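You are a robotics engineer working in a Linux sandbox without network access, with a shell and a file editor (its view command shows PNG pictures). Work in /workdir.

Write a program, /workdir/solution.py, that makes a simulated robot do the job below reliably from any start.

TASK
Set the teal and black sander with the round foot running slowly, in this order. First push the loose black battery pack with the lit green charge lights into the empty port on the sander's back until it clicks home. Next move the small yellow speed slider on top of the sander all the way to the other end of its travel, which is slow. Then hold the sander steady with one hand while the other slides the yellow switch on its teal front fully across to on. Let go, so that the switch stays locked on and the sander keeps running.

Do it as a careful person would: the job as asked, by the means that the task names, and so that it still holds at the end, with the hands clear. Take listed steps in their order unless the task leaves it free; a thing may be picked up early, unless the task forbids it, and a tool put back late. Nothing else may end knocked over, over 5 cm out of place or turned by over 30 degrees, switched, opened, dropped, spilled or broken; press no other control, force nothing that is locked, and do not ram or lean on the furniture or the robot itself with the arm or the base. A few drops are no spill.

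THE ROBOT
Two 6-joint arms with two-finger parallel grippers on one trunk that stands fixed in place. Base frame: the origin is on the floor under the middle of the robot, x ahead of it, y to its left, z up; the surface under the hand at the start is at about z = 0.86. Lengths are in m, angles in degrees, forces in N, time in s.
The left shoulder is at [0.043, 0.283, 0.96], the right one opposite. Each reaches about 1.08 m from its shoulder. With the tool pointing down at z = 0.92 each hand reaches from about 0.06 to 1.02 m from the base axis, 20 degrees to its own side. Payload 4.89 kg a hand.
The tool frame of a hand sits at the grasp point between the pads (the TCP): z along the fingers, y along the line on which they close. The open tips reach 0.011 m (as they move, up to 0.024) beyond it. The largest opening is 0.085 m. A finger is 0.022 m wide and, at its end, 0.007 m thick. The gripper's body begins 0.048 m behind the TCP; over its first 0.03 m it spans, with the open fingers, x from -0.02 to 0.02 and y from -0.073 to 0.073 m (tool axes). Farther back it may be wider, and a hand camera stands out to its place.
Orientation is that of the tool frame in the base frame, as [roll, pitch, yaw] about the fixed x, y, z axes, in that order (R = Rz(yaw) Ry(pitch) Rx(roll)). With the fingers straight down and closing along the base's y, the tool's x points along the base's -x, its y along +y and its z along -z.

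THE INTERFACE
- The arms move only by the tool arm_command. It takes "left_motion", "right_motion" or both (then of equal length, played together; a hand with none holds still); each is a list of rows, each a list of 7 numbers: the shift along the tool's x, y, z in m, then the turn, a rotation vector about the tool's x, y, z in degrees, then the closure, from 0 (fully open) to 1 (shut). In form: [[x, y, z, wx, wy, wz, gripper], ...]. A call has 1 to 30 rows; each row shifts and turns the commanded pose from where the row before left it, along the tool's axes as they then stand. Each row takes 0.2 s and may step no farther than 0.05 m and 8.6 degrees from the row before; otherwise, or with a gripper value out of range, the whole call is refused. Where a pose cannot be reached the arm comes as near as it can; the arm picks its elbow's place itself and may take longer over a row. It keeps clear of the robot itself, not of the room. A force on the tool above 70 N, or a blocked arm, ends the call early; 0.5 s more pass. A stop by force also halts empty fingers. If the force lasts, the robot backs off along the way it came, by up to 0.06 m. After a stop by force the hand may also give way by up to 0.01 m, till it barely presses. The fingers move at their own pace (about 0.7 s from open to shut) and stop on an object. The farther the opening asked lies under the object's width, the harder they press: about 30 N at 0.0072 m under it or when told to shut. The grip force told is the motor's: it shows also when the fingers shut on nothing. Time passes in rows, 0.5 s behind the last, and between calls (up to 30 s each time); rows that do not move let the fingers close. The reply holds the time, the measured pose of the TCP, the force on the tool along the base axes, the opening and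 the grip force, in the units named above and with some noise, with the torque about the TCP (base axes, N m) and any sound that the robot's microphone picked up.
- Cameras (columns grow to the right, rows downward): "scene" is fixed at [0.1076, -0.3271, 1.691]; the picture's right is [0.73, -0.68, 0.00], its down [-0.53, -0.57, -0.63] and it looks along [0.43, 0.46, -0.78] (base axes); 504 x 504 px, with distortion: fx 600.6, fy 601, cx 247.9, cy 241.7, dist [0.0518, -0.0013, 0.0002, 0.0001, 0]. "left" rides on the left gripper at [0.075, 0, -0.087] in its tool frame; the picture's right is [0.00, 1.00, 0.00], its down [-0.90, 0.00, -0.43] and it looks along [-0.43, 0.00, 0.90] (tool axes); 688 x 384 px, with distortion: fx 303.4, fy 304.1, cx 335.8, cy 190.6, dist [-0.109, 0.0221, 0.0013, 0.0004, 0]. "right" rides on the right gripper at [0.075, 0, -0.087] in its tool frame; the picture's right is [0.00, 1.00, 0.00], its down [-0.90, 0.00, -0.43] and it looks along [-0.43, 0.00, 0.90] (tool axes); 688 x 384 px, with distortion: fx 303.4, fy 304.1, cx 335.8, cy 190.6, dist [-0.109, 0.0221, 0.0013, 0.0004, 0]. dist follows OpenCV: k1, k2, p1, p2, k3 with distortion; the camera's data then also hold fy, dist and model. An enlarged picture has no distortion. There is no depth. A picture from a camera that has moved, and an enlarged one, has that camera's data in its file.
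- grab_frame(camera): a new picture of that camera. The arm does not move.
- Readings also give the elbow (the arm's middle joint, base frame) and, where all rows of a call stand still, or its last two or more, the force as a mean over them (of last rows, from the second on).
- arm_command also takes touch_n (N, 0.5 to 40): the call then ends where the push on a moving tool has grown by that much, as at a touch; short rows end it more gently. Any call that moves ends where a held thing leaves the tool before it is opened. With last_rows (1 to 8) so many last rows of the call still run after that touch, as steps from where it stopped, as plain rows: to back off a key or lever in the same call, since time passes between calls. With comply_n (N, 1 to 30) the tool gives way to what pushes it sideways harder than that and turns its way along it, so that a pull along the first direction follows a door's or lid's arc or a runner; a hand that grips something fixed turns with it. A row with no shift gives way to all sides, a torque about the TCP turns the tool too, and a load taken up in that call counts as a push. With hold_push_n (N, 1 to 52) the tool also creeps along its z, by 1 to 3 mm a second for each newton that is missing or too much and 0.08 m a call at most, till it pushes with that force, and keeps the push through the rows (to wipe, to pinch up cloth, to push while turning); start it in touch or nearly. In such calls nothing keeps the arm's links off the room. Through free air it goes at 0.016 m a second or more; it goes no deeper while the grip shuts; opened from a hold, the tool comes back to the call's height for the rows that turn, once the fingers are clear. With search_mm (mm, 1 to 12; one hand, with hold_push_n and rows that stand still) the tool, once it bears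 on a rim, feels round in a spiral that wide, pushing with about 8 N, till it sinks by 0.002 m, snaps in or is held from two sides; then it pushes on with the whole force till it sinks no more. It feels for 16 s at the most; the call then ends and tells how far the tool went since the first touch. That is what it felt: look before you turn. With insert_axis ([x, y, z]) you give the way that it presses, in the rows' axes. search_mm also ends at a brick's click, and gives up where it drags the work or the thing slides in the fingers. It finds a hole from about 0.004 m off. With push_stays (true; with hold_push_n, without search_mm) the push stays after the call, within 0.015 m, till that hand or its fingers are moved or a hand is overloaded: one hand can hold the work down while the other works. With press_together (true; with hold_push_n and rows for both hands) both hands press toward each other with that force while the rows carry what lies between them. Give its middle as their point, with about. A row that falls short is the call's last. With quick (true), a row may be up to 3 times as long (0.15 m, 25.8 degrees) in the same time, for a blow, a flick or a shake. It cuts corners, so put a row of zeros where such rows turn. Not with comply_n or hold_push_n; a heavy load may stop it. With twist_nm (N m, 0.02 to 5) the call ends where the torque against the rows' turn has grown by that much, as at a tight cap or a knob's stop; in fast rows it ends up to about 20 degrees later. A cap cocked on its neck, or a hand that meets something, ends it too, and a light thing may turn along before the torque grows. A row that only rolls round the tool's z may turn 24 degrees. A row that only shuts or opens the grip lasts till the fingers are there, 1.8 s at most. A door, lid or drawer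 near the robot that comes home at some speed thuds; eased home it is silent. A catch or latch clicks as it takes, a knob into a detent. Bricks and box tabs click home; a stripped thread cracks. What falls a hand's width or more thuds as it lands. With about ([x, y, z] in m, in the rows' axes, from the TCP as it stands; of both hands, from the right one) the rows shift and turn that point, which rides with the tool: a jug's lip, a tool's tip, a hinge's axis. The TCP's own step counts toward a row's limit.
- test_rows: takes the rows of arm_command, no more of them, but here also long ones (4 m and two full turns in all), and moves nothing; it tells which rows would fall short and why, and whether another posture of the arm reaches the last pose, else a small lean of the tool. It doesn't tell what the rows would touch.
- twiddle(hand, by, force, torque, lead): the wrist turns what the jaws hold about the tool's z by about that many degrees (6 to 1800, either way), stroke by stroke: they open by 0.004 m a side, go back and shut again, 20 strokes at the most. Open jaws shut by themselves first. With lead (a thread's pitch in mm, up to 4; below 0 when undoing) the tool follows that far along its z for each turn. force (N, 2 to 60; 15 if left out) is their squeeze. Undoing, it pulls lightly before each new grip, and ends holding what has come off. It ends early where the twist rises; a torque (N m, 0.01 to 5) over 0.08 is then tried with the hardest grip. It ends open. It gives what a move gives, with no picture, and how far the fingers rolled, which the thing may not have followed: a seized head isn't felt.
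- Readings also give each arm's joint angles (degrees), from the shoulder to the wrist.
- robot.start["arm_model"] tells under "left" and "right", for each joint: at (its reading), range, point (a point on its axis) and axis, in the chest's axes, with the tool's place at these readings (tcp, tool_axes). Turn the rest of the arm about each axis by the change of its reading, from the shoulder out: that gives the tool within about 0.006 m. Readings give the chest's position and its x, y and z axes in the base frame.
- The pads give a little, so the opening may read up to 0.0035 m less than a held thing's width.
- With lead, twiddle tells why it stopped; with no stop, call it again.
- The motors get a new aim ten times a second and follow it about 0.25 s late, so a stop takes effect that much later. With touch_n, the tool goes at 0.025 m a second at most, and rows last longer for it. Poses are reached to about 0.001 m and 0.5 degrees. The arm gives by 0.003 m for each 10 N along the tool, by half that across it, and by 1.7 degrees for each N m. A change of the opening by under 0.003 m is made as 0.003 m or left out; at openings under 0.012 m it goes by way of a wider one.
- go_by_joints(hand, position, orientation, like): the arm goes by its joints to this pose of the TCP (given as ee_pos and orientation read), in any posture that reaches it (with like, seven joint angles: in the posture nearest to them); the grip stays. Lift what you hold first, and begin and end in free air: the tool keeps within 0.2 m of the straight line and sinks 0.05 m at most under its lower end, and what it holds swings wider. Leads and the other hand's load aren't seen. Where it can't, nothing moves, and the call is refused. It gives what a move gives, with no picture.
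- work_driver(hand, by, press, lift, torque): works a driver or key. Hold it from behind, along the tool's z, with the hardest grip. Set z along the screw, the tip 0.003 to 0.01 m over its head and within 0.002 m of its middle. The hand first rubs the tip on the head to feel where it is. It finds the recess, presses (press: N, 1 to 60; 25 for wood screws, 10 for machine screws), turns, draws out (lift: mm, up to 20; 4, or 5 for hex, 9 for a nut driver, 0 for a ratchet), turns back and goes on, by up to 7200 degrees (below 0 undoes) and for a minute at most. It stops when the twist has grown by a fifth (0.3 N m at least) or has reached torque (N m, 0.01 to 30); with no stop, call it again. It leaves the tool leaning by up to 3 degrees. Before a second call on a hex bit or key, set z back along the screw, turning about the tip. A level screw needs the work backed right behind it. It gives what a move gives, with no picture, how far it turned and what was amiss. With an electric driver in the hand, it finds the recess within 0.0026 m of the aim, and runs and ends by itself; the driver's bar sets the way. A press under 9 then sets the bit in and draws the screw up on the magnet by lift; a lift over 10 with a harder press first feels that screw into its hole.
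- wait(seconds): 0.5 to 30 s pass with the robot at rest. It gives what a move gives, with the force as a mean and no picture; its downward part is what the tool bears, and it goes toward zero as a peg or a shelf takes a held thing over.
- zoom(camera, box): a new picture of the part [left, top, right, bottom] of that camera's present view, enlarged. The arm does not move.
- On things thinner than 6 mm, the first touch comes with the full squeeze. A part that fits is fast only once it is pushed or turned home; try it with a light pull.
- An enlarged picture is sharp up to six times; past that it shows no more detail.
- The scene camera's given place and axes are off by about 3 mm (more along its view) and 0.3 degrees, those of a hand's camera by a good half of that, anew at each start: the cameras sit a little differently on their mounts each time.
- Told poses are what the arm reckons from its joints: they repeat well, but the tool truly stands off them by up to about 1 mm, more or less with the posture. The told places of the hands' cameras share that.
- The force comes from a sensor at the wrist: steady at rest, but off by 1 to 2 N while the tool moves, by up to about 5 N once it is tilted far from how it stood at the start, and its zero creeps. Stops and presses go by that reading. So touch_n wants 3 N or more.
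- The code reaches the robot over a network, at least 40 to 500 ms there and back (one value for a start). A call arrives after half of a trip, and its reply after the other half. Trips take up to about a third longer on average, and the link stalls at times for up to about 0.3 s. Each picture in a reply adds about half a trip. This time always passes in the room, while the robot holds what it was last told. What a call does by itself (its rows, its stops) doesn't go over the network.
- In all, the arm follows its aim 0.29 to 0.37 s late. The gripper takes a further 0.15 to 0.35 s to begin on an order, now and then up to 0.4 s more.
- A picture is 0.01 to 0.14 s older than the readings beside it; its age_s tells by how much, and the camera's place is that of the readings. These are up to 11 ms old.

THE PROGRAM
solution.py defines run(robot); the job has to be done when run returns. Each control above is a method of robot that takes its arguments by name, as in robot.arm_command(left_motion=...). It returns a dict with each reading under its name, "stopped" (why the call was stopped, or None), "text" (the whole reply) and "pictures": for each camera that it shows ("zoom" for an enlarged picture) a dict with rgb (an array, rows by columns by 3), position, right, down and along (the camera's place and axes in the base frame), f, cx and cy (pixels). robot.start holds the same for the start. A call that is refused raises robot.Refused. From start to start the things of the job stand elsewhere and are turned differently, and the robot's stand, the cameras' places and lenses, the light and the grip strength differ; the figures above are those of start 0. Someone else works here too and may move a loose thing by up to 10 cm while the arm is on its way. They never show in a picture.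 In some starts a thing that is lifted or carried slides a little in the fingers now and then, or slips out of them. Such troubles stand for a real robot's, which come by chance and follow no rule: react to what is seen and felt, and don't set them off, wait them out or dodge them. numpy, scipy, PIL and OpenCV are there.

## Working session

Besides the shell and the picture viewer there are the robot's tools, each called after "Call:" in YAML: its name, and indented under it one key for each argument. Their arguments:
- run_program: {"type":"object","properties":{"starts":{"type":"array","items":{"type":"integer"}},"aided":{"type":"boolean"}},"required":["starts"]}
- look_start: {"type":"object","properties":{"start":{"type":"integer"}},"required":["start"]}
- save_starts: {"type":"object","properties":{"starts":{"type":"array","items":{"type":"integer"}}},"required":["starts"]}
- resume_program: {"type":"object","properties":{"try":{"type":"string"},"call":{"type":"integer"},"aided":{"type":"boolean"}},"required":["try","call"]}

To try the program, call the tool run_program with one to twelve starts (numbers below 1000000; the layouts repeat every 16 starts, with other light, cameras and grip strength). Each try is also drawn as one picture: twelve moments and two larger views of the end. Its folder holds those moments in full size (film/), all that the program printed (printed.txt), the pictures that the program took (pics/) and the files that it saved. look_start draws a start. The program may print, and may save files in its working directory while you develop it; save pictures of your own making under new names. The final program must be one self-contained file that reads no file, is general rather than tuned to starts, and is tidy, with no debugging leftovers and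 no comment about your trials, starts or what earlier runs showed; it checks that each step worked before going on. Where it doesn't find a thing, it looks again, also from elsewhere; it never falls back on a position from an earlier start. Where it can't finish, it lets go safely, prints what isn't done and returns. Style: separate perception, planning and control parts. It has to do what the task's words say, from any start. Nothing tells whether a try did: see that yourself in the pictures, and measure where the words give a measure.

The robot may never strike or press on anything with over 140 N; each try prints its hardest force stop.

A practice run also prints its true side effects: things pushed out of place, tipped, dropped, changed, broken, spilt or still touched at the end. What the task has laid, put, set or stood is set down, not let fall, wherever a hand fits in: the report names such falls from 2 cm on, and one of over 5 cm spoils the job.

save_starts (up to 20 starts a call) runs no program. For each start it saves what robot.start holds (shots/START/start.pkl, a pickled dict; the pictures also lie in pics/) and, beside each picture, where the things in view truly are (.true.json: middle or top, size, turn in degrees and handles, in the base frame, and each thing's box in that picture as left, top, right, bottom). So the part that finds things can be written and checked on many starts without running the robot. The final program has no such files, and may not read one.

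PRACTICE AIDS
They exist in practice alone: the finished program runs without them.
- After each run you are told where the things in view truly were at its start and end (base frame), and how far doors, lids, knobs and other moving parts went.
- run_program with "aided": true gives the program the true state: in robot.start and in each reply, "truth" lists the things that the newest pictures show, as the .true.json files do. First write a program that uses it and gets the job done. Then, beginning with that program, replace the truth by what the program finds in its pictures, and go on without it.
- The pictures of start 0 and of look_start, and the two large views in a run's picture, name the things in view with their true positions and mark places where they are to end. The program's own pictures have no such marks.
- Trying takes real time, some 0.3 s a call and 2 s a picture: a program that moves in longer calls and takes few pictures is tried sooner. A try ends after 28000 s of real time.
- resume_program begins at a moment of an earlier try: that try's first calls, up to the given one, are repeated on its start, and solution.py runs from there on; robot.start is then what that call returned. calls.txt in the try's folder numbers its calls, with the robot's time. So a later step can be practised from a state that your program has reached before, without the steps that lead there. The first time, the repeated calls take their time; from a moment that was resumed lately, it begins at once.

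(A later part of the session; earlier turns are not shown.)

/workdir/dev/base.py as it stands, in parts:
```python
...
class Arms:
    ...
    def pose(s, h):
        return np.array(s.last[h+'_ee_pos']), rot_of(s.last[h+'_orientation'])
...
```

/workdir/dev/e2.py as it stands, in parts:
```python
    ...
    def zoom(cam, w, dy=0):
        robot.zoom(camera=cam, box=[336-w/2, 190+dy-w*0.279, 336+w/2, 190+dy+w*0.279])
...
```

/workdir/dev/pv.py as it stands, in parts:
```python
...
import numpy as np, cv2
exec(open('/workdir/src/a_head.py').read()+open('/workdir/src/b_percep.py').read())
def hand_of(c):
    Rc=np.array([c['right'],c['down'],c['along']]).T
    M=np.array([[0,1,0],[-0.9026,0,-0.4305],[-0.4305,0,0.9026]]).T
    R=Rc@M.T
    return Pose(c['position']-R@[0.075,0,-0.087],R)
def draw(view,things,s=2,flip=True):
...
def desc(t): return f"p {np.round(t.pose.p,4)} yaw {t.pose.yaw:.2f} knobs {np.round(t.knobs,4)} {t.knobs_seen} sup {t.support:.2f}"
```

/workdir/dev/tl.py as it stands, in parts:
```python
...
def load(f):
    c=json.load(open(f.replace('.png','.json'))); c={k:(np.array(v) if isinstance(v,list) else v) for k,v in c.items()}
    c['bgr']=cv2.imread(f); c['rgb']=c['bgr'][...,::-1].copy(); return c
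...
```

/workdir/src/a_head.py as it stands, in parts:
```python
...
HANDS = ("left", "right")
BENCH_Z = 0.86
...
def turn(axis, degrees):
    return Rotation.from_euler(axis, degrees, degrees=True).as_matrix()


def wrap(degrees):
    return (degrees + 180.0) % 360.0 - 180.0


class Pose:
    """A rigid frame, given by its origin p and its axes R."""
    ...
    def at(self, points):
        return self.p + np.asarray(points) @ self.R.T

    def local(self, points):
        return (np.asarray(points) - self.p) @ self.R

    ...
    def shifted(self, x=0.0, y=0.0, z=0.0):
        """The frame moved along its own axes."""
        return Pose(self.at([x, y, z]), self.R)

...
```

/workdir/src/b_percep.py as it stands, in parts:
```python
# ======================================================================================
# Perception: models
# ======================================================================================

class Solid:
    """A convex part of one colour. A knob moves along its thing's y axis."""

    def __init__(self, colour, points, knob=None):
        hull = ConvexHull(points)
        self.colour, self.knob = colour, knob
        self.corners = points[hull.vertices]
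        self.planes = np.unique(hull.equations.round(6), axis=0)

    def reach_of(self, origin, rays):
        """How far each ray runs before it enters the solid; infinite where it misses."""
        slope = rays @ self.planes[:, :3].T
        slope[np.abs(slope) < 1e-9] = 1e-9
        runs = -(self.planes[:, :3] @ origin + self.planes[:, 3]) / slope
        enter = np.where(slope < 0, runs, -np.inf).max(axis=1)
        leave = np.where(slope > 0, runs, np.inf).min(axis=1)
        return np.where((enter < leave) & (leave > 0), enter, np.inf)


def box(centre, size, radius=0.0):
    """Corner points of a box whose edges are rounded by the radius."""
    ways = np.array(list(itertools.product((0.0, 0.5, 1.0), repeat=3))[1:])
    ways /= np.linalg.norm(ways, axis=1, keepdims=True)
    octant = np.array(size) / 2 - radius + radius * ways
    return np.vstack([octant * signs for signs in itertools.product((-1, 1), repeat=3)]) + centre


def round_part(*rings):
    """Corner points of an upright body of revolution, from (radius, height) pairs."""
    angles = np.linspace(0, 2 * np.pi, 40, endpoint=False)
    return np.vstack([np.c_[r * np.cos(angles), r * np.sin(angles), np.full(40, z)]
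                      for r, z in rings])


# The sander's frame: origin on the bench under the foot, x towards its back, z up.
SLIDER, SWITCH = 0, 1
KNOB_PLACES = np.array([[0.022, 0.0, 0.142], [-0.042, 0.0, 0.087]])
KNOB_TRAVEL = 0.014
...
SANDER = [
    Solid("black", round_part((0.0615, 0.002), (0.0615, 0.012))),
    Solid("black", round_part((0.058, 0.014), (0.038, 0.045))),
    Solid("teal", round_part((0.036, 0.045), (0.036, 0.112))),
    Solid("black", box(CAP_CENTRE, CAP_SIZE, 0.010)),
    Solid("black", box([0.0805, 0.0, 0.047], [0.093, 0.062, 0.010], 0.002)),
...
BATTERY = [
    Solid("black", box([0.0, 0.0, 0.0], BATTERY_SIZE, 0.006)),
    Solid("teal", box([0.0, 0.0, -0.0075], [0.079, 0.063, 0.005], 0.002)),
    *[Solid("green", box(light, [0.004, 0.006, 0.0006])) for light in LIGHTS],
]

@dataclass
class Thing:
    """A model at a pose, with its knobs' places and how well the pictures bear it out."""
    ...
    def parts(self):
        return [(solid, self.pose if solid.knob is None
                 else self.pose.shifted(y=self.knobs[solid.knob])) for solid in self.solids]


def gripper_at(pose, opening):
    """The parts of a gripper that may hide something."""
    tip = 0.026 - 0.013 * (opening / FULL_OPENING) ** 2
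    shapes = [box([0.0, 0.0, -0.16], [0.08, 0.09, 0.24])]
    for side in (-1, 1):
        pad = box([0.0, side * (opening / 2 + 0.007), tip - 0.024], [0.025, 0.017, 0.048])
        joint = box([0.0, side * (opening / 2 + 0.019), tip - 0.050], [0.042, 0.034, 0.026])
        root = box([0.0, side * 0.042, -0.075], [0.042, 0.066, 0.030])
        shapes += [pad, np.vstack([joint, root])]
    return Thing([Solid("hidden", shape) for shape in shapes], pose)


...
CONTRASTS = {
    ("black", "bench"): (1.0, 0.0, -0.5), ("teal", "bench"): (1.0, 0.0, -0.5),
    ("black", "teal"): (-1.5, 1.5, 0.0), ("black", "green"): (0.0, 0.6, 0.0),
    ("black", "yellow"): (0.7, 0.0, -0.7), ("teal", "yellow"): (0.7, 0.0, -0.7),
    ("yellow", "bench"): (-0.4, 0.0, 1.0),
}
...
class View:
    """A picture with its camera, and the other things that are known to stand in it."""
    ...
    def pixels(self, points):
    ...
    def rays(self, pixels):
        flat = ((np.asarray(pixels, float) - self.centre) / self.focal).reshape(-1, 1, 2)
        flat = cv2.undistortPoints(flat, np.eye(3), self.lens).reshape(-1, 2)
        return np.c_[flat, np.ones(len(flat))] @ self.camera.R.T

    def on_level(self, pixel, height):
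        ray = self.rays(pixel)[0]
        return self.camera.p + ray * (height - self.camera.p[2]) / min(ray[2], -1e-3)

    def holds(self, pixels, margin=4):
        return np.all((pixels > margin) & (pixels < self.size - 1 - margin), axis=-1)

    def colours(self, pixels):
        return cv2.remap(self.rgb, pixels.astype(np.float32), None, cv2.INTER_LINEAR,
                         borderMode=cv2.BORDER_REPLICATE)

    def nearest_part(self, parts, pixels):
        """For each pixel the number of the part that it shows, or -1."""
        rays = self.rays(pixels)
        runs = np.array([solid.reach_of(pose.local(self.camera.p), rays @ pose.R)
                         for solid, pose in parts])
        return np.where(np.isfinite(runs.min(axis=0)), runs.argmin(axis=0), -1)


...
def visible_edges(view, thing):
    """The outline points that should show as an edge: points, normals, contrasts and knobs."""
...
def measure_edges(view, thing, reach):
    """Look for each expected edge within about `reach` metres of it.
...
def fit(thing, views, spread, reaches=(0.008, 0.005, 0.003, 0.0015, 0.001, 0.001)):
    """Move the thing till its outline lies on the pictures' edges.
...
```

View /workdir/v/a.png

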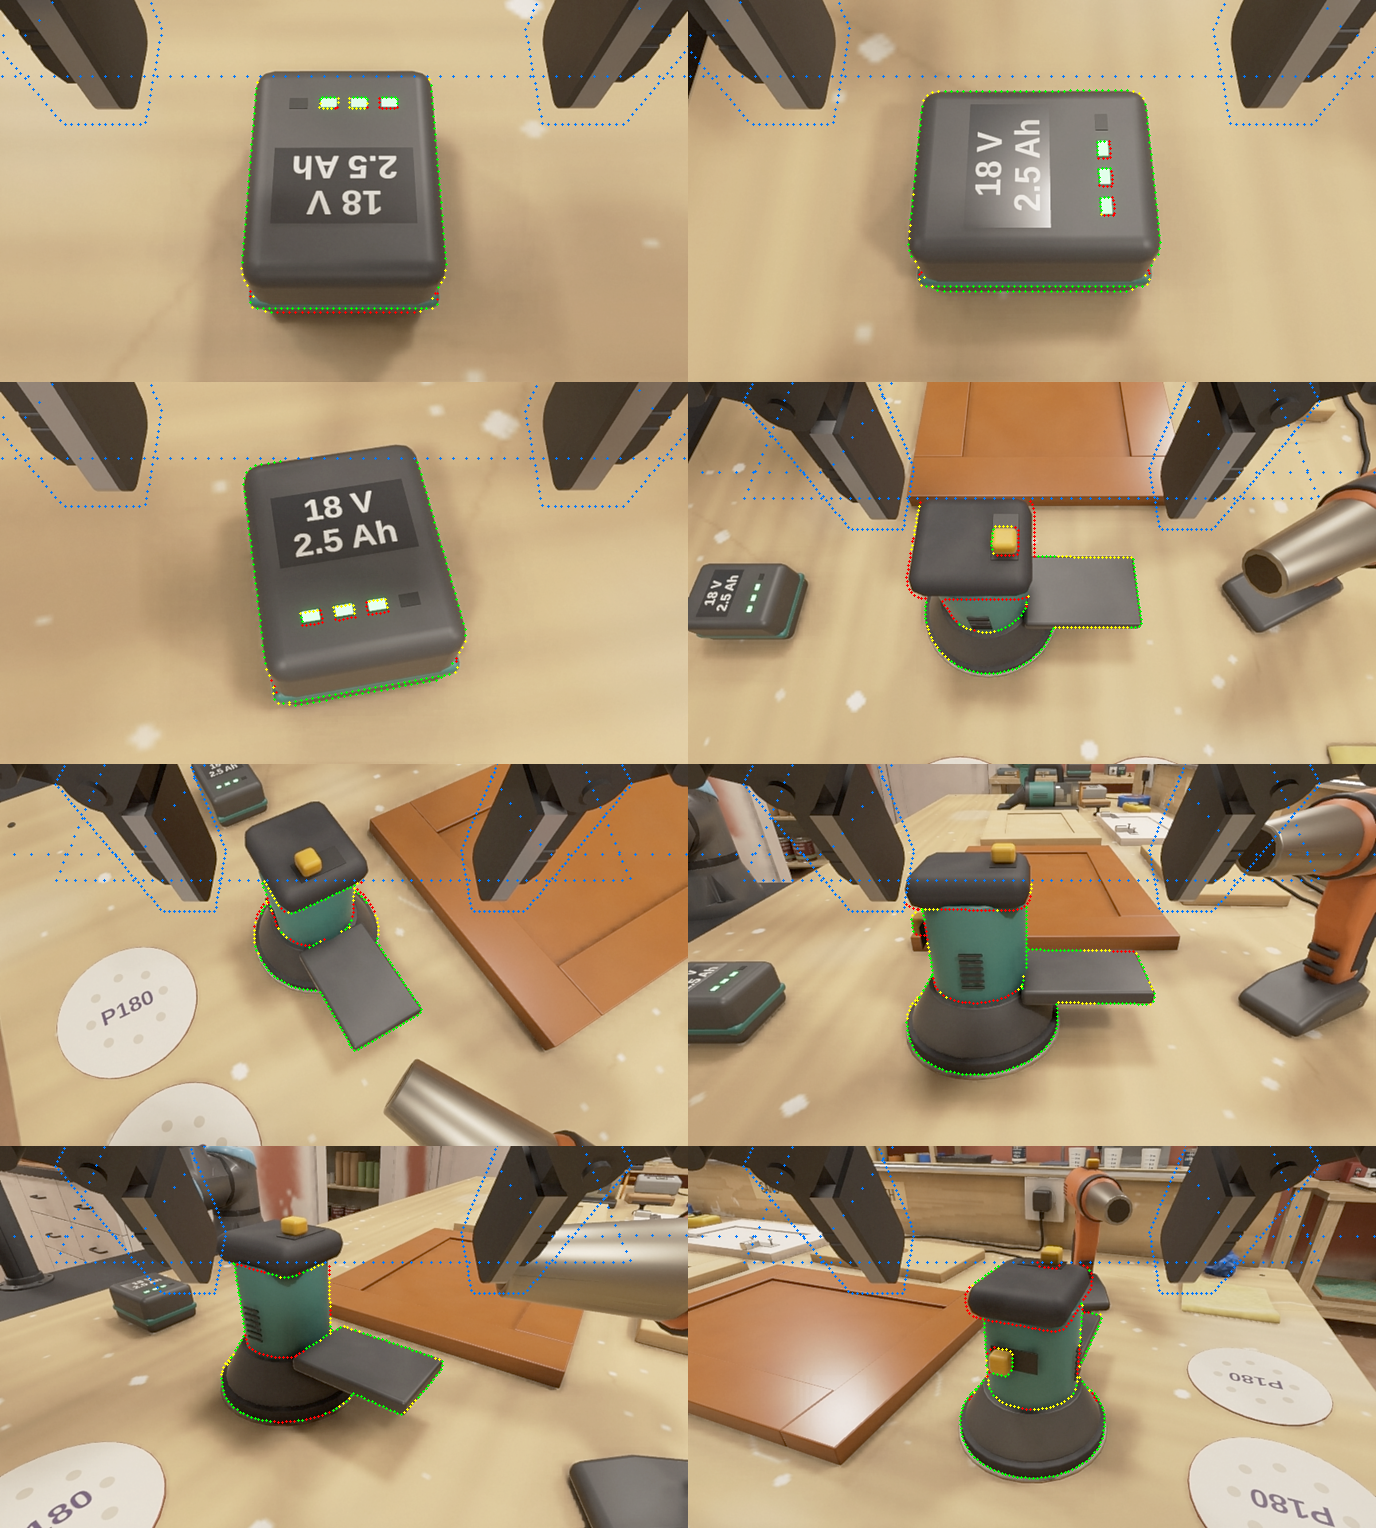

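```bash
cd /workdir; python3 - <<'E'
s=open('src/b_percep.py').read()
s=s.replace('''    shapes = [box([0.0, 0.0, -0.16], [0.08, 0.09, 0.24])]
''','''    shapes = [np.vstack([box([0.0, 0.0, -0.06], [0.036, 0.08, 0.034]),
                         box([0.0, 0.0, -0.19], [0.076, 0.08, 0.20])])]
''')
s=s.replace('''        pad = box([0.0, side * (opening / 2 + 0.007), tip - 0.024], [0.025, 0.017, 0.048])
        joint = box([0.0, side * (opening / 2 + 0.019), tip - 0.050], [0.042, 0.034, 0.026])
        root = box([0.0, side * 0.042, -0.075], [0.042, 0.066, 0.030])
''','''        pad = box([0.0, side * (opening / 2 + 0.0075), tip - 0.021], [0.024, 0.016, 0.040])
        joint = box([0.0, side * (opening / 2 + 0.018), tip - 0.050], [0.038, 0.030, 0.022])
        root = box([0.0, side * 0.042, -0.080], [0.040, 0.066, 0.030])
''')
open('src/b_percep.py','w').write(s)
E
cat > dev/cal.py <<'E'
from pv import *
from scipy.optimize import least_squares
SP=dict(fr=.0615,fz0=.002,fz1=.012,cr0=.058,cz0=.014,cr1=.038,cz1=.045,br=.036,bz0=.045,
 cx=0.,cz=.124,cl=.078,cw=.070,ch=.024,cr=.009,px=.0805,pz=.047,pl=.093,pw=.062,ph=.010,pr=.002,
 sx=.022,sz=.142,sl=.016,sw=.016,sh=.012,sr=.003,wx=-.042,wz=.087,wl=.012,ww=.016,wh=.016,wr=.003)
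BP=dict(l=.078,w=.062,h=.044,r=.006,tz=-.0075,tl=.079,tw=.063,th=.005,tr=.002,lx=.0225,lz=.0222,ly=-.005,ld=.010,ll=.004,lw=.006)
def sander_pts(d):
    g=type('o',(),d)
    return [round_part((g.fr,g.fz0),(g.fr,g.fz1)),round_part((g.cr0,g.cz0),(g.cr1,g.cz1)),round_part((g.br,g.bz0),(g.br,.116)),
      box([g.cx,0,g.cz],[g.cl,g.cw,g.ch],g.cr),box([g.px,0,g.pz],[g.pl,g.pw,g.ph],g.pr),box([g.sx,0,g.sz],[g.sl,g.sw,g.sh],g.sr),box([g.wx,0,g.wz],[g.wl,g.ww,g.wh],g.wr)]
def bat_pts(d):
    g=type('o',(),d)
    return [box([0,0,0],[g.l,g.w,g.h],g.r),box([0,0,g.tz],[g.tl,g.tw,g.th],g.tr)]+[box([g.lx,g.ly+k*g.ld,g.lz],[g.ll,g.lw,.0006]) for k in (-1,0,1)]
def solids(kind,d):
    ref=SANDER if kind=='s' else BATTERY
    return [Solid(r.colour,p,r.knob) for r,p in zip(ref,(sander_pts if kind=='s' else bat_pts)(d))]
def dpose(x): return Pose(x[:3],Rotation.from_rotvec(x[3:6]).as_matrix())
def sdist(cam,pts,flat):
    s=cam.local(pts); s=s[s[:,2]>0.008]; q=s[:,:2]/s[:,2:]
    q=q[cv2.convexHull((q*1000).astype('float32'),returnPoints=False).ravel()]
    e=np.roll(q,-1,0)-q; L=np.linalg.norm(e,axis=1); ok=L>1e-9; n=np.c_[e[:,1],-e[:,0]][ok]/L[ok,None]
    return (flat@n.T-(n*q[ok]).sum(1)).max(1)
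def calibrate(data,sp,bp,fixed=(),iters=4,dimsig=0.001,verbose=True):
    """data: dicts view, kind, pose, knobs, group"""
    groups=sorted({d['group'] for d in data}); keys=[('s',k) for k in sp if k not in fixed]+[('b',k) for k in bp if k not in fixed]
    x0=np.r_[[(sp if a=='s' else bp)[k] for a,k in keys],np.zeros(6*len(groups))]; x=x0.copy()
    sig=np.r_[np.full(len(keys),dimsig),np.tile([.0015,.0015,.002,.003,.003,.003],len(groups))]
    for d in data: d.setdefault('cam',d['view'].camera); d['g']=len(keys)+6*groups.index(d['group'])
    def dims(x):
        S,B=dict(sp),dict(bp)
        for (a,k),v in zip(keys,x): (S if a=='s' else B)[k]=v
        return S,B
    for it in range(iters):
        S,B=dims(x); sol={'s':solids('s',S),'b':solids('b',B)}
        for d in data:
            v=d['view']; v.camera=d['cam']@dpose(x[d['g']:d['g']+6]); t=Thing(sol[d['kind']],d['pose'],d['knobs']); d['thing']=t
            if it==0: t=fit(t,[v],[.003,.003,.003,0,0,.01,0,0],(.003,.002))
            P,n,_,_=visible_edges(v,t); r,g,c,k=measure_edges(v,t,0.0015 if it<2 else 0.0007); px=v.pixels(P)
            own=v.nearest_part(t.parts(),px-0.7*n) if len(P) else np.zeros(0,int)
            fl=(v.rays(px+g[:,None]*n)@v.camera.R)[:,:2] if len(P) else np.zeros((0,2))
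            d['obs']=[(j,fl[c&(own==j)]) for j in range(len(t.solids)) if (c&(own==j)).any()]
        def res1(d,pts,x):
            cam=d['cam']@dpose(x[d['g']:d['g']+6]); parts=d['thing'].parts()
            return np.concatenate([np.zeros(0)]+[sdist(cam,parts[j][1].at(pts[d['kind']][j]),fl)*d['view'].focal[0] for j,fl in d['obs']])
        def ptsof(x):
            S,B=dims(x); return {'s':sander_pts(S),'b':bat_pts(B)}
        for gn in range(2):
            pts=ptsof(x); r0=[res1(d,pts,x) for d in data]; J=[np.zeros((len(r),len(x))) for r in r0]
            for i in range(len(x)):
                y=x.copy(); y[i]+=2e-5; p2=ptsof(y) if i<len(keys) else pts
                for d,r,j in zip(data,r0,J):
                    if (i<len(keys) and keys[i][0]==d['kind']) or d['g']<=i<d['g']+6: j[:,i]=(res1(d,p2,y)-r)/2e-5
            r=np.concatenate(r0); J=np.vstack(J); st=np.zeros(len(x))
            for q in range(8):
                sc=max(1.0,4-q) if it==0 else 1.0; w=1/(1+((r+J@st)/sc)**2)**2/4
                st=-np.linalg.solve((J.T*w)@J+np.diag(1/sig**2),(J.T*w)@r+(x-x0)/sig**2)
            x+=st
        if verbose: print(it,len(r),'med',np.median(np.abs(r+J@st)).round(3),flush=True)
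    S,B=dims(x)
    for g in groups: i=len(keys)+6*groups.index(g); print(g,np.round(x[i:i+3]*1e3,2),np.round(np.degrees(x[i+3:i+6]),2))
    print({k:round(float(v)*1e3,2) for k,v in S.items()}); print({k:round(float(v)*1e3,2) for k,v in B.items()})
    return S,B
E
cat > dev/t2.py <<'E'
from cal import *
import glob,re,pickle
data=[]
for run in ('002_start15','003_start15'):
  for f in sorted(glob.glob(f'runs/{run}/pics/*zoom.png')):
    c=load(f); h=hand_of(c)
    if c['position'][2]>1.4: continue
    v=View(c,[gripper_at(h,0.085)])
    ts=Thing(SANDER,Pose([0.62,0,0.86]),np.array([-.007,.007])); tb=Thing(BATTERY,Pose([0.4,0,0.882]))
    for k,t,o in (('s',ts,tb),('b',tb,ts)):
        v=View(c,[gripper_at(h,0.085),o])
        r=fit(t,[v],[.003,.003,.003,0,0,.02,0,0])
        print(f,k,np.round(h.p,3),desc(r))
        if r.support>0.4: data.append(dict(view=v,kind=k,pose=t.pose,knobs=t.knobs,group=run,f=f))
S,B=calibrate(data,SP,BP,fixed=('w','h'))
pickle.dump((S,B),open('dev/dims.pkl','wb'))
ims=[draw(d['view'],[d['thing']],1)[:382] for d in data][:12]
while len(ims)%2: ims.append(ims[0]*0)
cv2.imwrite('v/a.png',np.vstack([np.hstack(ims[i:i+2]) for i in range(0,len(ims),2)]))
E
time python3 dev/t2.py; head -30 runs/003_start15/printed.txt | cut -c1-200
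```

```text
runs/002_start15/pics/002_zoom.png s [ 0.388 -0.001  0.975] p [0.62 0.   0.86] yaw 0.00 knobs [-0.007  0.007] (False, False) sup 0.00
runs/002_start15/pics/002_zoom.png b [ 0.388 -0.001  0.975] p [ 3.985e-01 -8.000e-04  8.810e-01] yaw 0.01 knobs [0. 0.] (False, False) sup 0.83
runs/002_start15/pics/005_zoom.png s [ 0.4   -0.012  0.976] p [0.62 0.   0.86] yaw 0.00 knobs [-0.007  0.007] (False, False) sup 0.00
runs/002_start15/pics/005_zoom.png b [ 0.4   -0.012  0.976] p [ 0.4006 -0.0017  0.8807] yaw 0.06 knobs [0. 0.] (False, False) sup 0.89
runs/002_start15/pics/007_zoom.png s [ 0.411 -0.003  0.976] p [0.62 0.   0.86] yaw 0.00 knobs [-0.007  0.007] (False, False) sup 0.00
runs/002_start15/pics/007_zoom.png b [ 0.411 -0.003  0.976] p [4.012e-01 1.000e-04 8.808e-01] yaw 0.02 knobs [0. 0.] (False, False) sup 0.86
runs/002_start15/pics/011_zoom.png s [ 0.659 -0.046  1.108] p [ 0.6213 -0.0021  0.8594] yaw -0.29 knobs [-0.007  0.007] (False, False) sup 0.63
runs/002_start15/pics/011_zoom.png b [ 0.659 -0.046  1.108] p [ 0.3994 -0.0023  0.8802] yaw -0.06 knobs [0. 0.] (False, False) sup 0.87
runs/002_start15/pics/014_zoom.png s [ 0.727 -0.028  1.107] p [6.216e-01 2.000e-04 8.587e-01] yaw -0.10 knobs [-0.007  0.007] (True, False) sup 0.65
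runs/002_start15/pics/014_zoom.png b [ 0.727 -0.028  1.107] p [ 4.008e-01 -2.000e-04  8.810e-01] yaw -0.14 knobs [0. 0.] (False, False) sup 0.88
runs/002_start15/pics/018_zoom.png s [ 0.66  -0.133  1.033] p [ 0.6205 -0.001   0.8575] yaw -0.81 knobs [-0.007  0.007] (False, False) sup 0.72
runs/002_start15/pics/018_zoom.png b [ 0.66  -0.133  1.033] p [ 3.988e-01 -7.000e-04  8.794e-01] yaw 0.02 knobs [0. 0.] (False, False) sup 0.89
runs/002_start15/pics/020_zoom.png s [ 0.756 -0.109  1.032] p [ 0.622  -0.0011  0.8589] yaw -0.79 knobs [-0.007  0.007] (False, False) sup 0.61
runs/002_start15/pics/020_zoom.png b [ 0.756 -0.109  1.032] p [ 4.005e-01 -1.000e-04  8.798e-01] yaw -0.18 knobs [0. 0.] (False, False) sup 0.79
runs/002_start15/pics/023_zoom.png s [ 0.495 -0.046  1.054] p [ 0.619  -0.0018  0.8589] yaw -0.54 knobs [-0.007  0.007] (False, False) sup 0.61
runs/002_start15/pics/023_zoom.png b [ 0.495 -0.046  1.054] p [0.4   0.    0.882] yaw 0.00 knobs [0. 0.] (False, False) sup 0.00
runs/003_start15/pics/004_zoom.png s [0.45  0.239 1.222] p [0.62 0.   0.86] yaw 0.00 knobs [-0.007  0.007] (False, False) sup 0.00
runs/003_start15/pics/004_zoom.png b [0.45  0.239 1.222] p [0.4   0.    0.882] yaw 0.00 knobs [0. 0.] (False, False) sup 0.00
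runs/003_start15/pics/006_zoom.png s [0.45  0.239 1.222] p [0.62 0.   0.86] yaw 0.00 knobs [-0.007  0.007] (False, False) sup 0.00
runs/003_start15/pics/006_zoom.png b [0.45  0.239 1.222] p [0.4   0.    0.882] yaw 0.00 knobs [0. 0.] (False, False) sup 0.00
runs/003_start15/pics/009_zoom.png s [0.45  0.239 1.222] p [0.62 0.   0.86] yaw 0.00 knobs [-0.007  0.007] (False, False) sup 0.00
runs/003_start15/pics/009_zoom.png b [0.45  0.239 1.222] p [0.4   0.    0.882] yaw 0.00 knobs [0. 0.] (False, False) sup 0.00
runs/003_start15/pics/011_zoom.png s [0.45  0.239 1.222] p [0.62 0.   0.86] yaw 0.00 knobs [-0.007  0.007] (False, False) sup 0.00
runs/003_start15/pics/011_zoom.png b [0.45  0.239 1.222] p [0.4   0.    0.882] yaw 0.00 knobs [0. 0.] (False, False) sup 0.00
runs/003_start15/pics/016_zoom.png s [ 0.65  -0.234  1.024] p [ 0.621  -0.0021  0.8575] yaw -0.83 knobs [-0.007  0.007] (False, False) sup 0.54
runs/003_start15/pics/016_zoom.png b [ 0.65  -0.234  1.024] p [0.4   0.    0.882] yaw 0.00 knobs [0. 0.] (False, False) sup 0.00
runs/003_start15/pics/020_zoom.png s [0.646 0.008 1.178] p [ 0.6215 -0.0022  0.8594] yaw 0.12 knobs [-0.007  0.007] (False, False) sup 0.51
runs/003_start15/pics/020_zoom.png b [0.646 0.008 1.178] p [0.4   0.    0.882] yaw 0.00 knobs [0. 0.] (False, False) sup 0.00
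runs/003_start15/pics/023_zoom.png s [ 0.383 -0.014  1.029] p [ 0.6194 -0.0014  0.8584] yaw 0.03 knobs [-0.007  0.007] (False, False) sup 0.40
runs/003_start15/pics/023_zoom.png b [ 0.383 -0.014  1.029] p [0.4   0.    0.882] yaw 0.00 knobs [0. 0.] (False, False) sup 0.00
runs/003_start15/pics/025_zoom.png s [ 0.637 -0.024  1.192] p [ 0.6184 -0.0017  0.8595] yaw 0.02 knobs [-0.007  0.007] (True, True) sup 0.64
runs/003_start15/pics/025_zoom.png b [ 0.637 -0.024  1.192] p [0.4   0.    0.882] yaw 0.00 knobs [0. 0.] (False, False) sup 0.00
runs/003_start15/pics/028_zoom.png s [ 0.408 -0.011  0.97 ] p [0.62 0.   0.86] yaw 0.00 knobs [-0.007  0.007] (False, False) sup 0.00
runs/003_start15/pics/028_zoom.png b [ 0.408 -0.011  0.97 ] p [ 3.989e-01 -6.000e-04  8.813e-01] yaw 0.06 knobs [0. 0.] (False, False) sup 0.92
runs/003_start15/pics/031_zoom.png s [ 0.381 -0.224  0.931] p [0.62 0.   0.86] yaw 0.00 knobs [-0.007  0.007] (False, False) sup 0.00
runs/003_start15/pics/031_zoom.png b [ 0.381 -0.224  0.931] p [ 4.010e-01 -1.000e-04  8.796e-01] yaw 0.29 knobs [0. 0.] (False, False) sup 0.71
0 3406 med 0.313
1 3283 med 0.286
2 3333 med 0.278
3 3300 med 0.28
002_start15 [0.01 1.07 1.26] [-0.15  0.17  0.16]
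003_start15 [-0.08  0.72  1.08] [-0.17  0.19  0.  ]
{'fr': 61.34, 'fz0': 2.13, 'fz1': 11.61, 'cr0': 60.16, 'cz0': 13.88, 'cr1': 38.02, 'cz1': 45.02, 'br': 35.76, 'bz0': 44.54, 'cx': -0.17, 'cz': 123.72, 'cl': 77.82, 'cw': 69.57, 'ch': 23.43, 'cr': 10.97, 'px': 80.41, 'pz': 45.36, 'pl': 93.74, 'pw': 63.65, 'ph': 11.0, 'pr': 2.1, 'sx': 22.07, 'sz': 142.78, 'sl': 15.14, 'sw': 14.38, 'sh': 11.48, 'sr': 3.61, 'wx': -42.26, 'wz': 86.44, 'wl': 11.98, 'ww': 15.09, 'wh': 15.42, 'wr': 3.74}
{'l': 78.21, 'w': 62.0, 'h': 44.0, 'r': 7.65, 'tz': -7.22, 'tl': 78.75, 'tw': 63.47, 'th': 4.61, 'tr': 2.88, 'lx': 21.91, 'lz': 22.69, 'ly': -5.24, 'ld': 10.03, 'll': 3.24, 'lw': 5.25}
a t 6.7 stopped None
    left [0.4498, 0.2391, 1.221] [-179.7, 64.6, 90.4] err [-0.0002 -0.0002  0.0004] F [-1.1, 0.4, -3.6] T [-0.46, -0.11, 0.1] open 0.0853 0.0 [-25.5, -13.3, 0.0, 100.6, 45.1, 35.4, -137.9]
    right [0.4499, -0.1502, 1.0998] [180.0, 0.0, 180.0] err [-0.0001 -0.0002 -0.0002] F [0.2, 0.0, 0.5] T [0.01, 0.03, -0.02] open 0.0853 0.1 [18.3, -4.7, 0.0, 100.8, 96.1, 90.0, 18.3]
b t 18.6 stopped None
    left [0.4498, 0.2391, 1.221] [-179.7, 64.6, 90.3] err [-0.0002 -0.0002  0.0004] F [-1.2, 0.5, -3.8] T [-0.51, -0.12, 0.12] open 0.0853 0.2 [-25.5, -13.3, 0.0, 100.6, 45.1, 35.4, -137.9]
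    right [0.4499, -0.1501, 1.1] [179.9, 0.1, -90.1] err [-0.0001 -0.0001  0.    ] F [0.4, -0.4, 0.3] T [0.05, 0.05, 0.0] open 0.0619 0.0 [18.2, -4.7, 0.0, 100.7, 96.0, 89.9, -71.6]
c t 26.3 stopped None
    left [0.4501, 0.3502, 1.2001] [180.0, 0.0, 90.0] err [0.0001 0.0002 0.0001] F [-0.5, 0.3, 0.4] T [-0.07, -0.04, 0.01] open 0.0853 0.1 [-9.6, -15.3, 0.0, 94.7, 79.4, 90.0, -99.6]
    right [0.6499, -0.2338, 1.0243] [-179.9, 49.9, -90.1] err [-0.0001 -0.0001  0.0004] F [3.3, 2.2, -2.9] T [0.11, 0.37, 0.42] open 0.0853 0.1 [-13.1, 16.4, 0.0, 98.0, 99.6, 41.7, -109.6]
d t 31.2 stopped None
    left [0.45, 0.3499, 1.2003] [180.0, 0.0, 90.1] err [ 0.     -0.0001  0.0003] F [0.0, -0.3, 0.2] T [0.01, 0.0, 0.01] open 0.0853 0.2 [-9.6, -15.3, 0.0, 94.7, 79.4, 90.0, -99.5]
    right [0.6463, 0.0086, 1.1778] [-179.8, -22.1, -90.0] err [-0.0037 -0.0219 -0.0034] F [-1.8, -0.5, 1.4] T [0.12, -0.27, 0.06] open 0.0853 0.1 [31.7, 55.0, 0.0, 1.1, 44.2, 108.7, -56.3]
e t 37.1 stopped None
    left [0.4501, 0.35, 1.2002] [180.0, 0.0, 90.1] err [0.0001 0.     0.0002] F [0.0, 0.1, 0.4] T [-0.04, 0.0, 0.01] open 0.0853 0.1 [-9.6, -15.3, 0.0, 94.7, 79.4, 90.0, -99.5]
    right [0.3833, -0.0139, 1.0289] [174.3, 49.9, 175.8] err [-0.003  -0.0139 -0.005 ] F [-1.4, 3.9, -2.3] T [-0.43, -0.36, -0.4] open 0.0853 0.1 [52.1, 3.6, 0.0, 128.3, 170.1, 125.3, 41.1]
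f t 41.2 stopped None
    left [0.4502, 0.35, 1.2002] [180.0, 0.0, 90.1] err [0.0002 0.     0.0002] F [-0.1, 0.1, 0.3] T [-0.05, -0.01, 0.0] open 0.0853 0.1 [-9.6, -15.3, 0.0, 94.7, 79.4, 90.0, -99.5]
    right [0.6365, -0.0238, 1.1923] [176.2, -19.5, -178.7] err [-0.044  -0.0238 -0.0189] F [0.6, -0.6, 0.4] T [0.11, 0.05, -0.01] open 0.0853 0.1 [20.0, 50.9, 0.0, 4.7, 38.2, 80.2, 17.9]
g t 45.5 stopped None
    left [0.4502, 0.3499, 1.2002] [180.0, 0.0, 90.1] err [ 0.0002 -0.0001  0.0002] F [-0.5, 0.4, 0.5] T [-0.1, -0.07, 0.01] open 0.0853 0.1 [-9.6, -15.3, 0.0, 94.7, 79.4, 90.0, -99.5]
    right [0.4082, -0.011, 0.9699] [176.3, -19.5, -178.7] err [-0.0222 -0.011  -0.0433] F [1.2, -1.6, 0.3] T [0.22, 0.13, -0.07] open 0.0853 0.0 [29.3, 14.7, 0.0, 97.3, 96.3, 77.6, 27.0]
h t 51.1 stopped None
    left [0.4502, 0.3498, 1.2002] [180.0, 0.0, 90.1] err [ 0.0002 -0.0002  0.0002] F [0.1, -0.3, 0.4] T [0.02, 0.0, 0.0] open 0.0853 0.0 [-9.6, -15.3, 0.0, 94.7, 79.4, 90.0, -99.5]
    right [0.3806, -0.2237, 0.9314] [-171.4, 48.3, -83.9] err [-0.0194 -0.0084 -0.0592] F [3.0, 2.7, -2.9] T [0.03, 0.35, 0.36] open 0.0853 0.0 [-23.3, -18.0, 0.0, 145.8, 108.4, 44.3, -123.8]
real	0m6.575s
user	0m8.190s
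sys	0m0.230s
```

```bash
cd /workdir; python3 - <<'E'
s=open('src/b_percep.py').read()
a=s.index("KNOB_PLACES = "); b=s.index("@dataclass")
s=s[:a]+'''KNOB_PLACES = np.array([[0.022, 0.0, 0.1428], [-0.0422, 0.0, 0.0865]])
KNOB_WIDTH = 0.015
KNOB_TRAVEL = 0.014
CAP_CENTRE = np.array([0.0, 0.0, 0.124])
CAP_SIZE = np.array([0.078, 0.070, 0.0236])
SEAT = Pose([0.085, 0.0, 0.074])
SANDER = [
    Solid("black", round_part((0.0614, 0.002), (0.0614, 0.0116))),
    Solid("black", round_part((0.060, 0.014), (0.038, 0.045))),
    Solid("teal", round_part((0.0358, 0.0446), (0.0358, 0.116))),
    Solid("black", box(CAP_CENTRE, CAP_SIZE, 0.011)),
    Solid("black", box([0.0805, 0.0, 0.0455], [0.0937, 0.0637, 0.011], 0.002)),
    Solid("yellow", box(KNOB_PLACES[SLIDER], [0.0151, 0.0144, 0.0115], 0.0036), SLIDER),
    Solid("yellow", box(KNOB_PLACES[SWITCH], [0.012, 0.0151, 0.0154], 0.0037), SWITCH),
]

# The battery's frame: origin in its middle, x towards the lights, z up.
BATTERY_SIZE = np.array([0.078, 0.062, 0.044])
LIGHTS = np.array([[0.022, y, 0.0227] for y in (-0.015, -0.005, 0.005)])
BATTERY = [
    Solid("black", box([0.0, 0.0, 0.0], BATTERY_SIZE, 0.0076)),
    Solid("teal", box([0.0, 0.0, -0.0072], [0.0788, 0.0635, 0.0046], 0.0023)),
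    *[Solid("green", box(light, [0.0032, 0.0052, 0.0006])) for light in LIGHTS],
]


'''+s[b:]
s+='''# ======================================================================================
# Perception: finding and following the things
# ======================================================================================

GOOD_SUPPORT = 0.5
WORK_AREA = np.array([[0.15, -0.40], [0.90, 0.40]])
ON_BENCH = (0.02, 0.02, 0.005, 0.0, 0.0, 0.3)
WIDE_REACHES = (0.016, 0.012, 0.008, 0.005, 0.003, 0.002, 0.001, 0.001)


def blobs(view, mask, height, smallest, largest):
    """Where on a level the mask's patches lie, if their area (m²) fits and they are in reach."""
    count, _, stats, centres = cv2.connectedComponentsWithStats(mask.astype(np.uint8))
    places = []
    for area, centre in zip(stats[1:count, cv2.CC_STAT_AREA], centres[1:count]):
        place = view.on_level(centre, height)
        area = area * (view.camera.local(place)[2] / view.focal[0]) ** 2
        if smallest < area < largest and np.all((WORK_AREA[0] < place[:2]) & (place[:2] < WORK_AREA[1])):
            places.append(place)
    return places


def likeliest(view, guesses, count):
    """The guesses, all of one model, that cover the most of what is darker than the bench."""
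    body = np.vstack([0.8 * solid.corners + 0.2 * solid.corners.mean(axis=0)
                      for solid in guesses[0].solids if solid.colour == "black"])
    pixels = view.pixels(np.array([guess.pose.at(body) for guess in guesses]))
    dark = view.colours(pixels) @ CONTRASTS["black", "bench"] < 0.3
    shares = (dark & view.holds(pixels)).mean(axis=1)
    return [guesses[n] for n in np.argsort(-shares)[:count]]


def best_fit(guesses, views, spread):
    fits = [fit(guess, views, spread, WIDE_REACHES) for guess in guesses]
    return max((thing for thing in fits if thing.support >= GOOD_SUPPORT),
               key=lambda thing: thing.support, default=None)


def find_sander(view):
    """Try every yellow spot as the speed slider, with the sander turned every way."""
    red, green, blue = np.moveaxis(view.rgb, 2, 0)
    yellow = (red > 0.4) & (green > 0.58 * red) & (blue < 0.52 * green)
    guesses = []
    for spot in blobs(view, yellow, BENCH_Z + KNOB_PLACES[SLIDER][2], 5e-5, 8e-4):
        turned = [Pose(spot, turn("z", yaw)).shifted(*-KNOB_PLACES[SLIDER]) for yaw in range(0, 360, 10)]
        guesses += likeliest(view, [Thing(SANDER, pose) for pose in turned], 4)
    return best_fit(guesses, [view], ON_BENCH + (0.007, 0.007))


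def find_battery(view, sander):
    """Try every lit green spot as a charge light of a battery on the bench or on the port."""
    red, green, blue = np.moveaxis(view.rgb, 2, 0)
    lit = (green > 0.7) & (green > red + 0.05) & (green > blue + 0.05)
    lit = cv2.dilate(lit.astype(np.uint8), np.ones((5, 5)))
    guesses = []
    for level in (BATTERY_SIZE[2] / 2, SEAT.p[2]):
        for spot in blobs(view, lit, BENCH_Z + level + LIGHTS[1][2], 5e-6, 1e-3):
            if level < SEAT.p[2] or np.linalg.norm(spot - sander.pose.at(SEAT.p)) < 0.07:
                turned = [Pose(spot, turn("z", yaw)).shifted(*-LIGHTS[1]) for yaw in range(0, 360, 15)]
                guesses += likeliest(view, [Thing(BATTERY, pose) for pose in turned], 3)
    return best_fit(guesses, [view], ON_BENCH + (0.0, 0.0))


def follow(thing, views):
    """Measure anew a standing thing that is about where it was; None if it is not there."""
    thing = fit(thing, views, (0.005, 0.005, 0.003, 0.0, 0.0, 0.1, 0.007, 0.007))
    return thing if thing.support >= GOOD_SUPPORT else None


def follow_held(battery, view):
    """Measure the battery between the pads, where it can slide and pitch."""
    battery = fit(battery, [view], (0.005, 0.003, 0.005, 0.003, 0.1, 0.01, 0.0, 0.0), WIDE_REACHES[2:])
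    return battery if battery.support >= GOOD_SUPPORT else None


'''
open('src/b_percep.py','w').write(s)
E
cat > dev/t3.py <<'E'
from pv import *
import json,time,pickle
for i in range(16):
    d=pickle.load(open(f'shots/{i}/start.pkl','rb'))
    T={}
    for c in ('scene','left','right'):
        j=json.load(open(f'shots/{i}/pics/000_{c}.true.json'))
        for x in (j['things'] if isinstance(j,dict) else j):
            if x['name'] in('sander','battery pack','used sanding disc') and abs(x['centre'][1])<0.5: T[x['name']]=x
    gr=[gripper_at(Pose(d[h+'_ee_pos'],Rotation.from_euler('xyz',d[h+'_orientation'],degrees=True).as_matrix()),0.085) for h in HANDS]
    out=f'{i:2d}'
    for c in ('scene','left','right'):
        v=View(d['pictures'][c],gr); t0=time.time()
        s=find_sander(v); st=Thing(SANDER,Pose(np.r_[T['used sanding disc']['centre'][:2],0.86],turn('z',T['sander']['yaw']+90)))
        v.others=gr+[st]; b=find_battery(v,st)
        out+=f' | {c} '+('S none' if s is None else f"S {np.round((s.pose.p-st.pose.p)*1e3).astype(int)} {wrap(s.pose.yaw-st.pose.yaw):.0f} k{np.round(s.knobs*1e3).astype(int)} {s.support:.2f}")
        out+=' B none' if b is None else f" B {np.round((b.pose.p-T['battery pack']['centre'])*1e3).astype(int)} {b.pose.yaw:.0f} {b.support:.2f}"
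        out+=f' {time.time()-t0:.1f}s'
    print(out)
E
python3 dev/t3.py
```

```text
 0 | scene S [-1  2 -2] -0 k[-7  6] 0.89 B [-2 -1  1] 1 0.91 1.4s | left S [-1 -1  3] -1 k[-7  6] 0.85 B none 1.0s | right S [ 0 -1 -1] -0 k[-7  7] 0.88 B none 1.6s
 1 | scene S [-2 -8 -1] -1 k[-6  7] 0.88 B [-2 -6  1] -0 0.83 0.8s | left S [-2 -4 -1] -1 k[-6  1] 0.80 B [-3 -2  1] -0 0.79 1.6s | right S [ 0 -2 -4] -1 k[-6  2] 0.89 B [ 0 -4 -1] 0 0.89 1.0s
 2 | scene S [4 0 2] 0 k[-7 -1] 0.86 B [ 3 -1  1] 0 0.80 0.7s | left S none B [ 3  1 -1] -0 0.92 0.9s | right S none B [ 3  0 -2] 0 0.90 0.7s
 3 | scene S [-1 -3 -4] 1 k[-7  6] 0.89 B [-3 -7  0] 0 0.85 1.2s | left S none B [-1 -3  0] -0 0.92 1.2s | right S [-1  1 -5] 1 k[-7  7] 0.89 B none 1.3s
 4 | scene S [  8 -10   0] -0 k[-7  6] 0.90 B [ 8 -8  1] 0 0.78 0.7s | left S [ 3 -4  1] -2 k[0 5] 0.86 B [ 1 -2  3] -0 0.93 1.3s | right S none B [-2  0  1] 0 0.92 0.6s
 5 | scene S [ 5 -2 -2] -4 k[-5  4] 0.56 B [ 4 -3  0] 0 0.78 1.1s | left S [ 0  1 -2] 0 k[ 0 -1] 0.83 B [-1  1  0] 0 0.79 2.7s | right S [ 1  0 -2] 1 k[-7  7] 0.91 B [ 1 -2  0] -0 0.91 1.3s
 6 | scene S [0 4 0] 0 k[-7  0] 0.86 B [0 2 1] 0 0.91 0.7s | left S none B [-4  0  2] 0 0.92 1.0s | right S [ 2 -2 -2] -0 k[-6  7] 0.84 B [ 2 -2 -1] -0 0.77 1.6s
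 7 | scene S [2 4 1] -1 k[-5  6] 0.67 B [1 5 0] -1 0.75 0.6s | left S [-2 -3 -6] 0 k[-6  7] 0.88 B none 1.7s | right S [-1  0 -4] 0 k[-6  1] 0.87 B [-1 -2  0] -0 0.90 0.9s
 8 | scene S [ 5 -3 -1] 1 k[-4  7] 0.91 B [ 4 -6  1] 0 0.88 0.9s | left S [1 1 0] 0 k[-7  5] 0.90 B none 1.9s | right S [ 2  0 -1] 0 k[-7  7] 0.87 B [ 2 -2  0] 1 0.88 1.2s
 9 | scene S [-1  2 -2] -0 k[-7  7] 0.89 B [-2  3  1] -0 0.80 1.5s | left S [-1  0 -2] -0 k[-7  7] 0.85 B [-1  0  0] 1 0.82 2.0s | right S [ 1 -3 -2] -1 k[0 7] 0.81 B [ 1 -4  0] 0 0.90 1.8s
10 | scene S [-6  0 -4] -0 k[-8  7] 0.92 B [-8 -1  1] -1 0.85 1.6s | left S [ 1 -1 -2] 0 k[-6  6] 0.88 B [1 1 0] 0 0.90 1.1s | right S [-2 -1 -3] -0 k[-7  6] 0.89 B [-2 -1 -2] -0 0.86 1.0s
11 | scene S [-1  5 -2] 0 k[-6  7] 0.72 B [-2  3  1] 0 0.89 1.7s | left S [-1 -1 -1] -1 k[0 6] 0.86 B [-2  0  0] 0 0.92 1.5s | right S [ 0 -1  2] -0 k[-7  6] 0.88 B [-1 -1  3] 0 0.93 1.0s
12 | scene S [ 4  3 -3] -0 k[-7  6] 0.86 B [3 5 0] 0 0.82 1.2s | left S [-2 -2 -5] -0 k[-7  7] 0.90 B [-2  3 -1] -0 0.68 1.3s | right S [ 2 -2 -1] -0 k[0 5] 0.85 B [ 2 -2 -2] -0 0.92 1.0s
13 | scene S [-1 15 -3] -1 k[-4  5] 0.88 B [ 2 17 -1] 1 0.85 0.9s | left S [ 0 -3  0] -0 k[-6  7] 0.84 B [-2 -3  1] 0 0.87 1.3s | right S none B [-4 -2 -1] 0 0.81 1.2s
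14 | scene S [-9 -2  0] -0 k[-6  6] 0.81 B [-9 -1  1] -0 0.86 1.5s | left S [-5 -4  4] 0 k[-7  7] 0.88 B none 2.7s | right S [0 1 0] 0 k[-7  7] 0.90 B none 1.4s
15 | scene S [-2 -1 -1] 0 k[-6  0] 0.88 B [-2  1  1] -0 0.90 0.7s | left S [ 0 -2 -2] -1 k[-6  6] 0.87 B [-1 -1 -1] 0 0.80 1.3s | right S [-2 -2  0] -0 k[-7  7] 0.89 B [-3 -2  0] -0 0.78 1.0s
```

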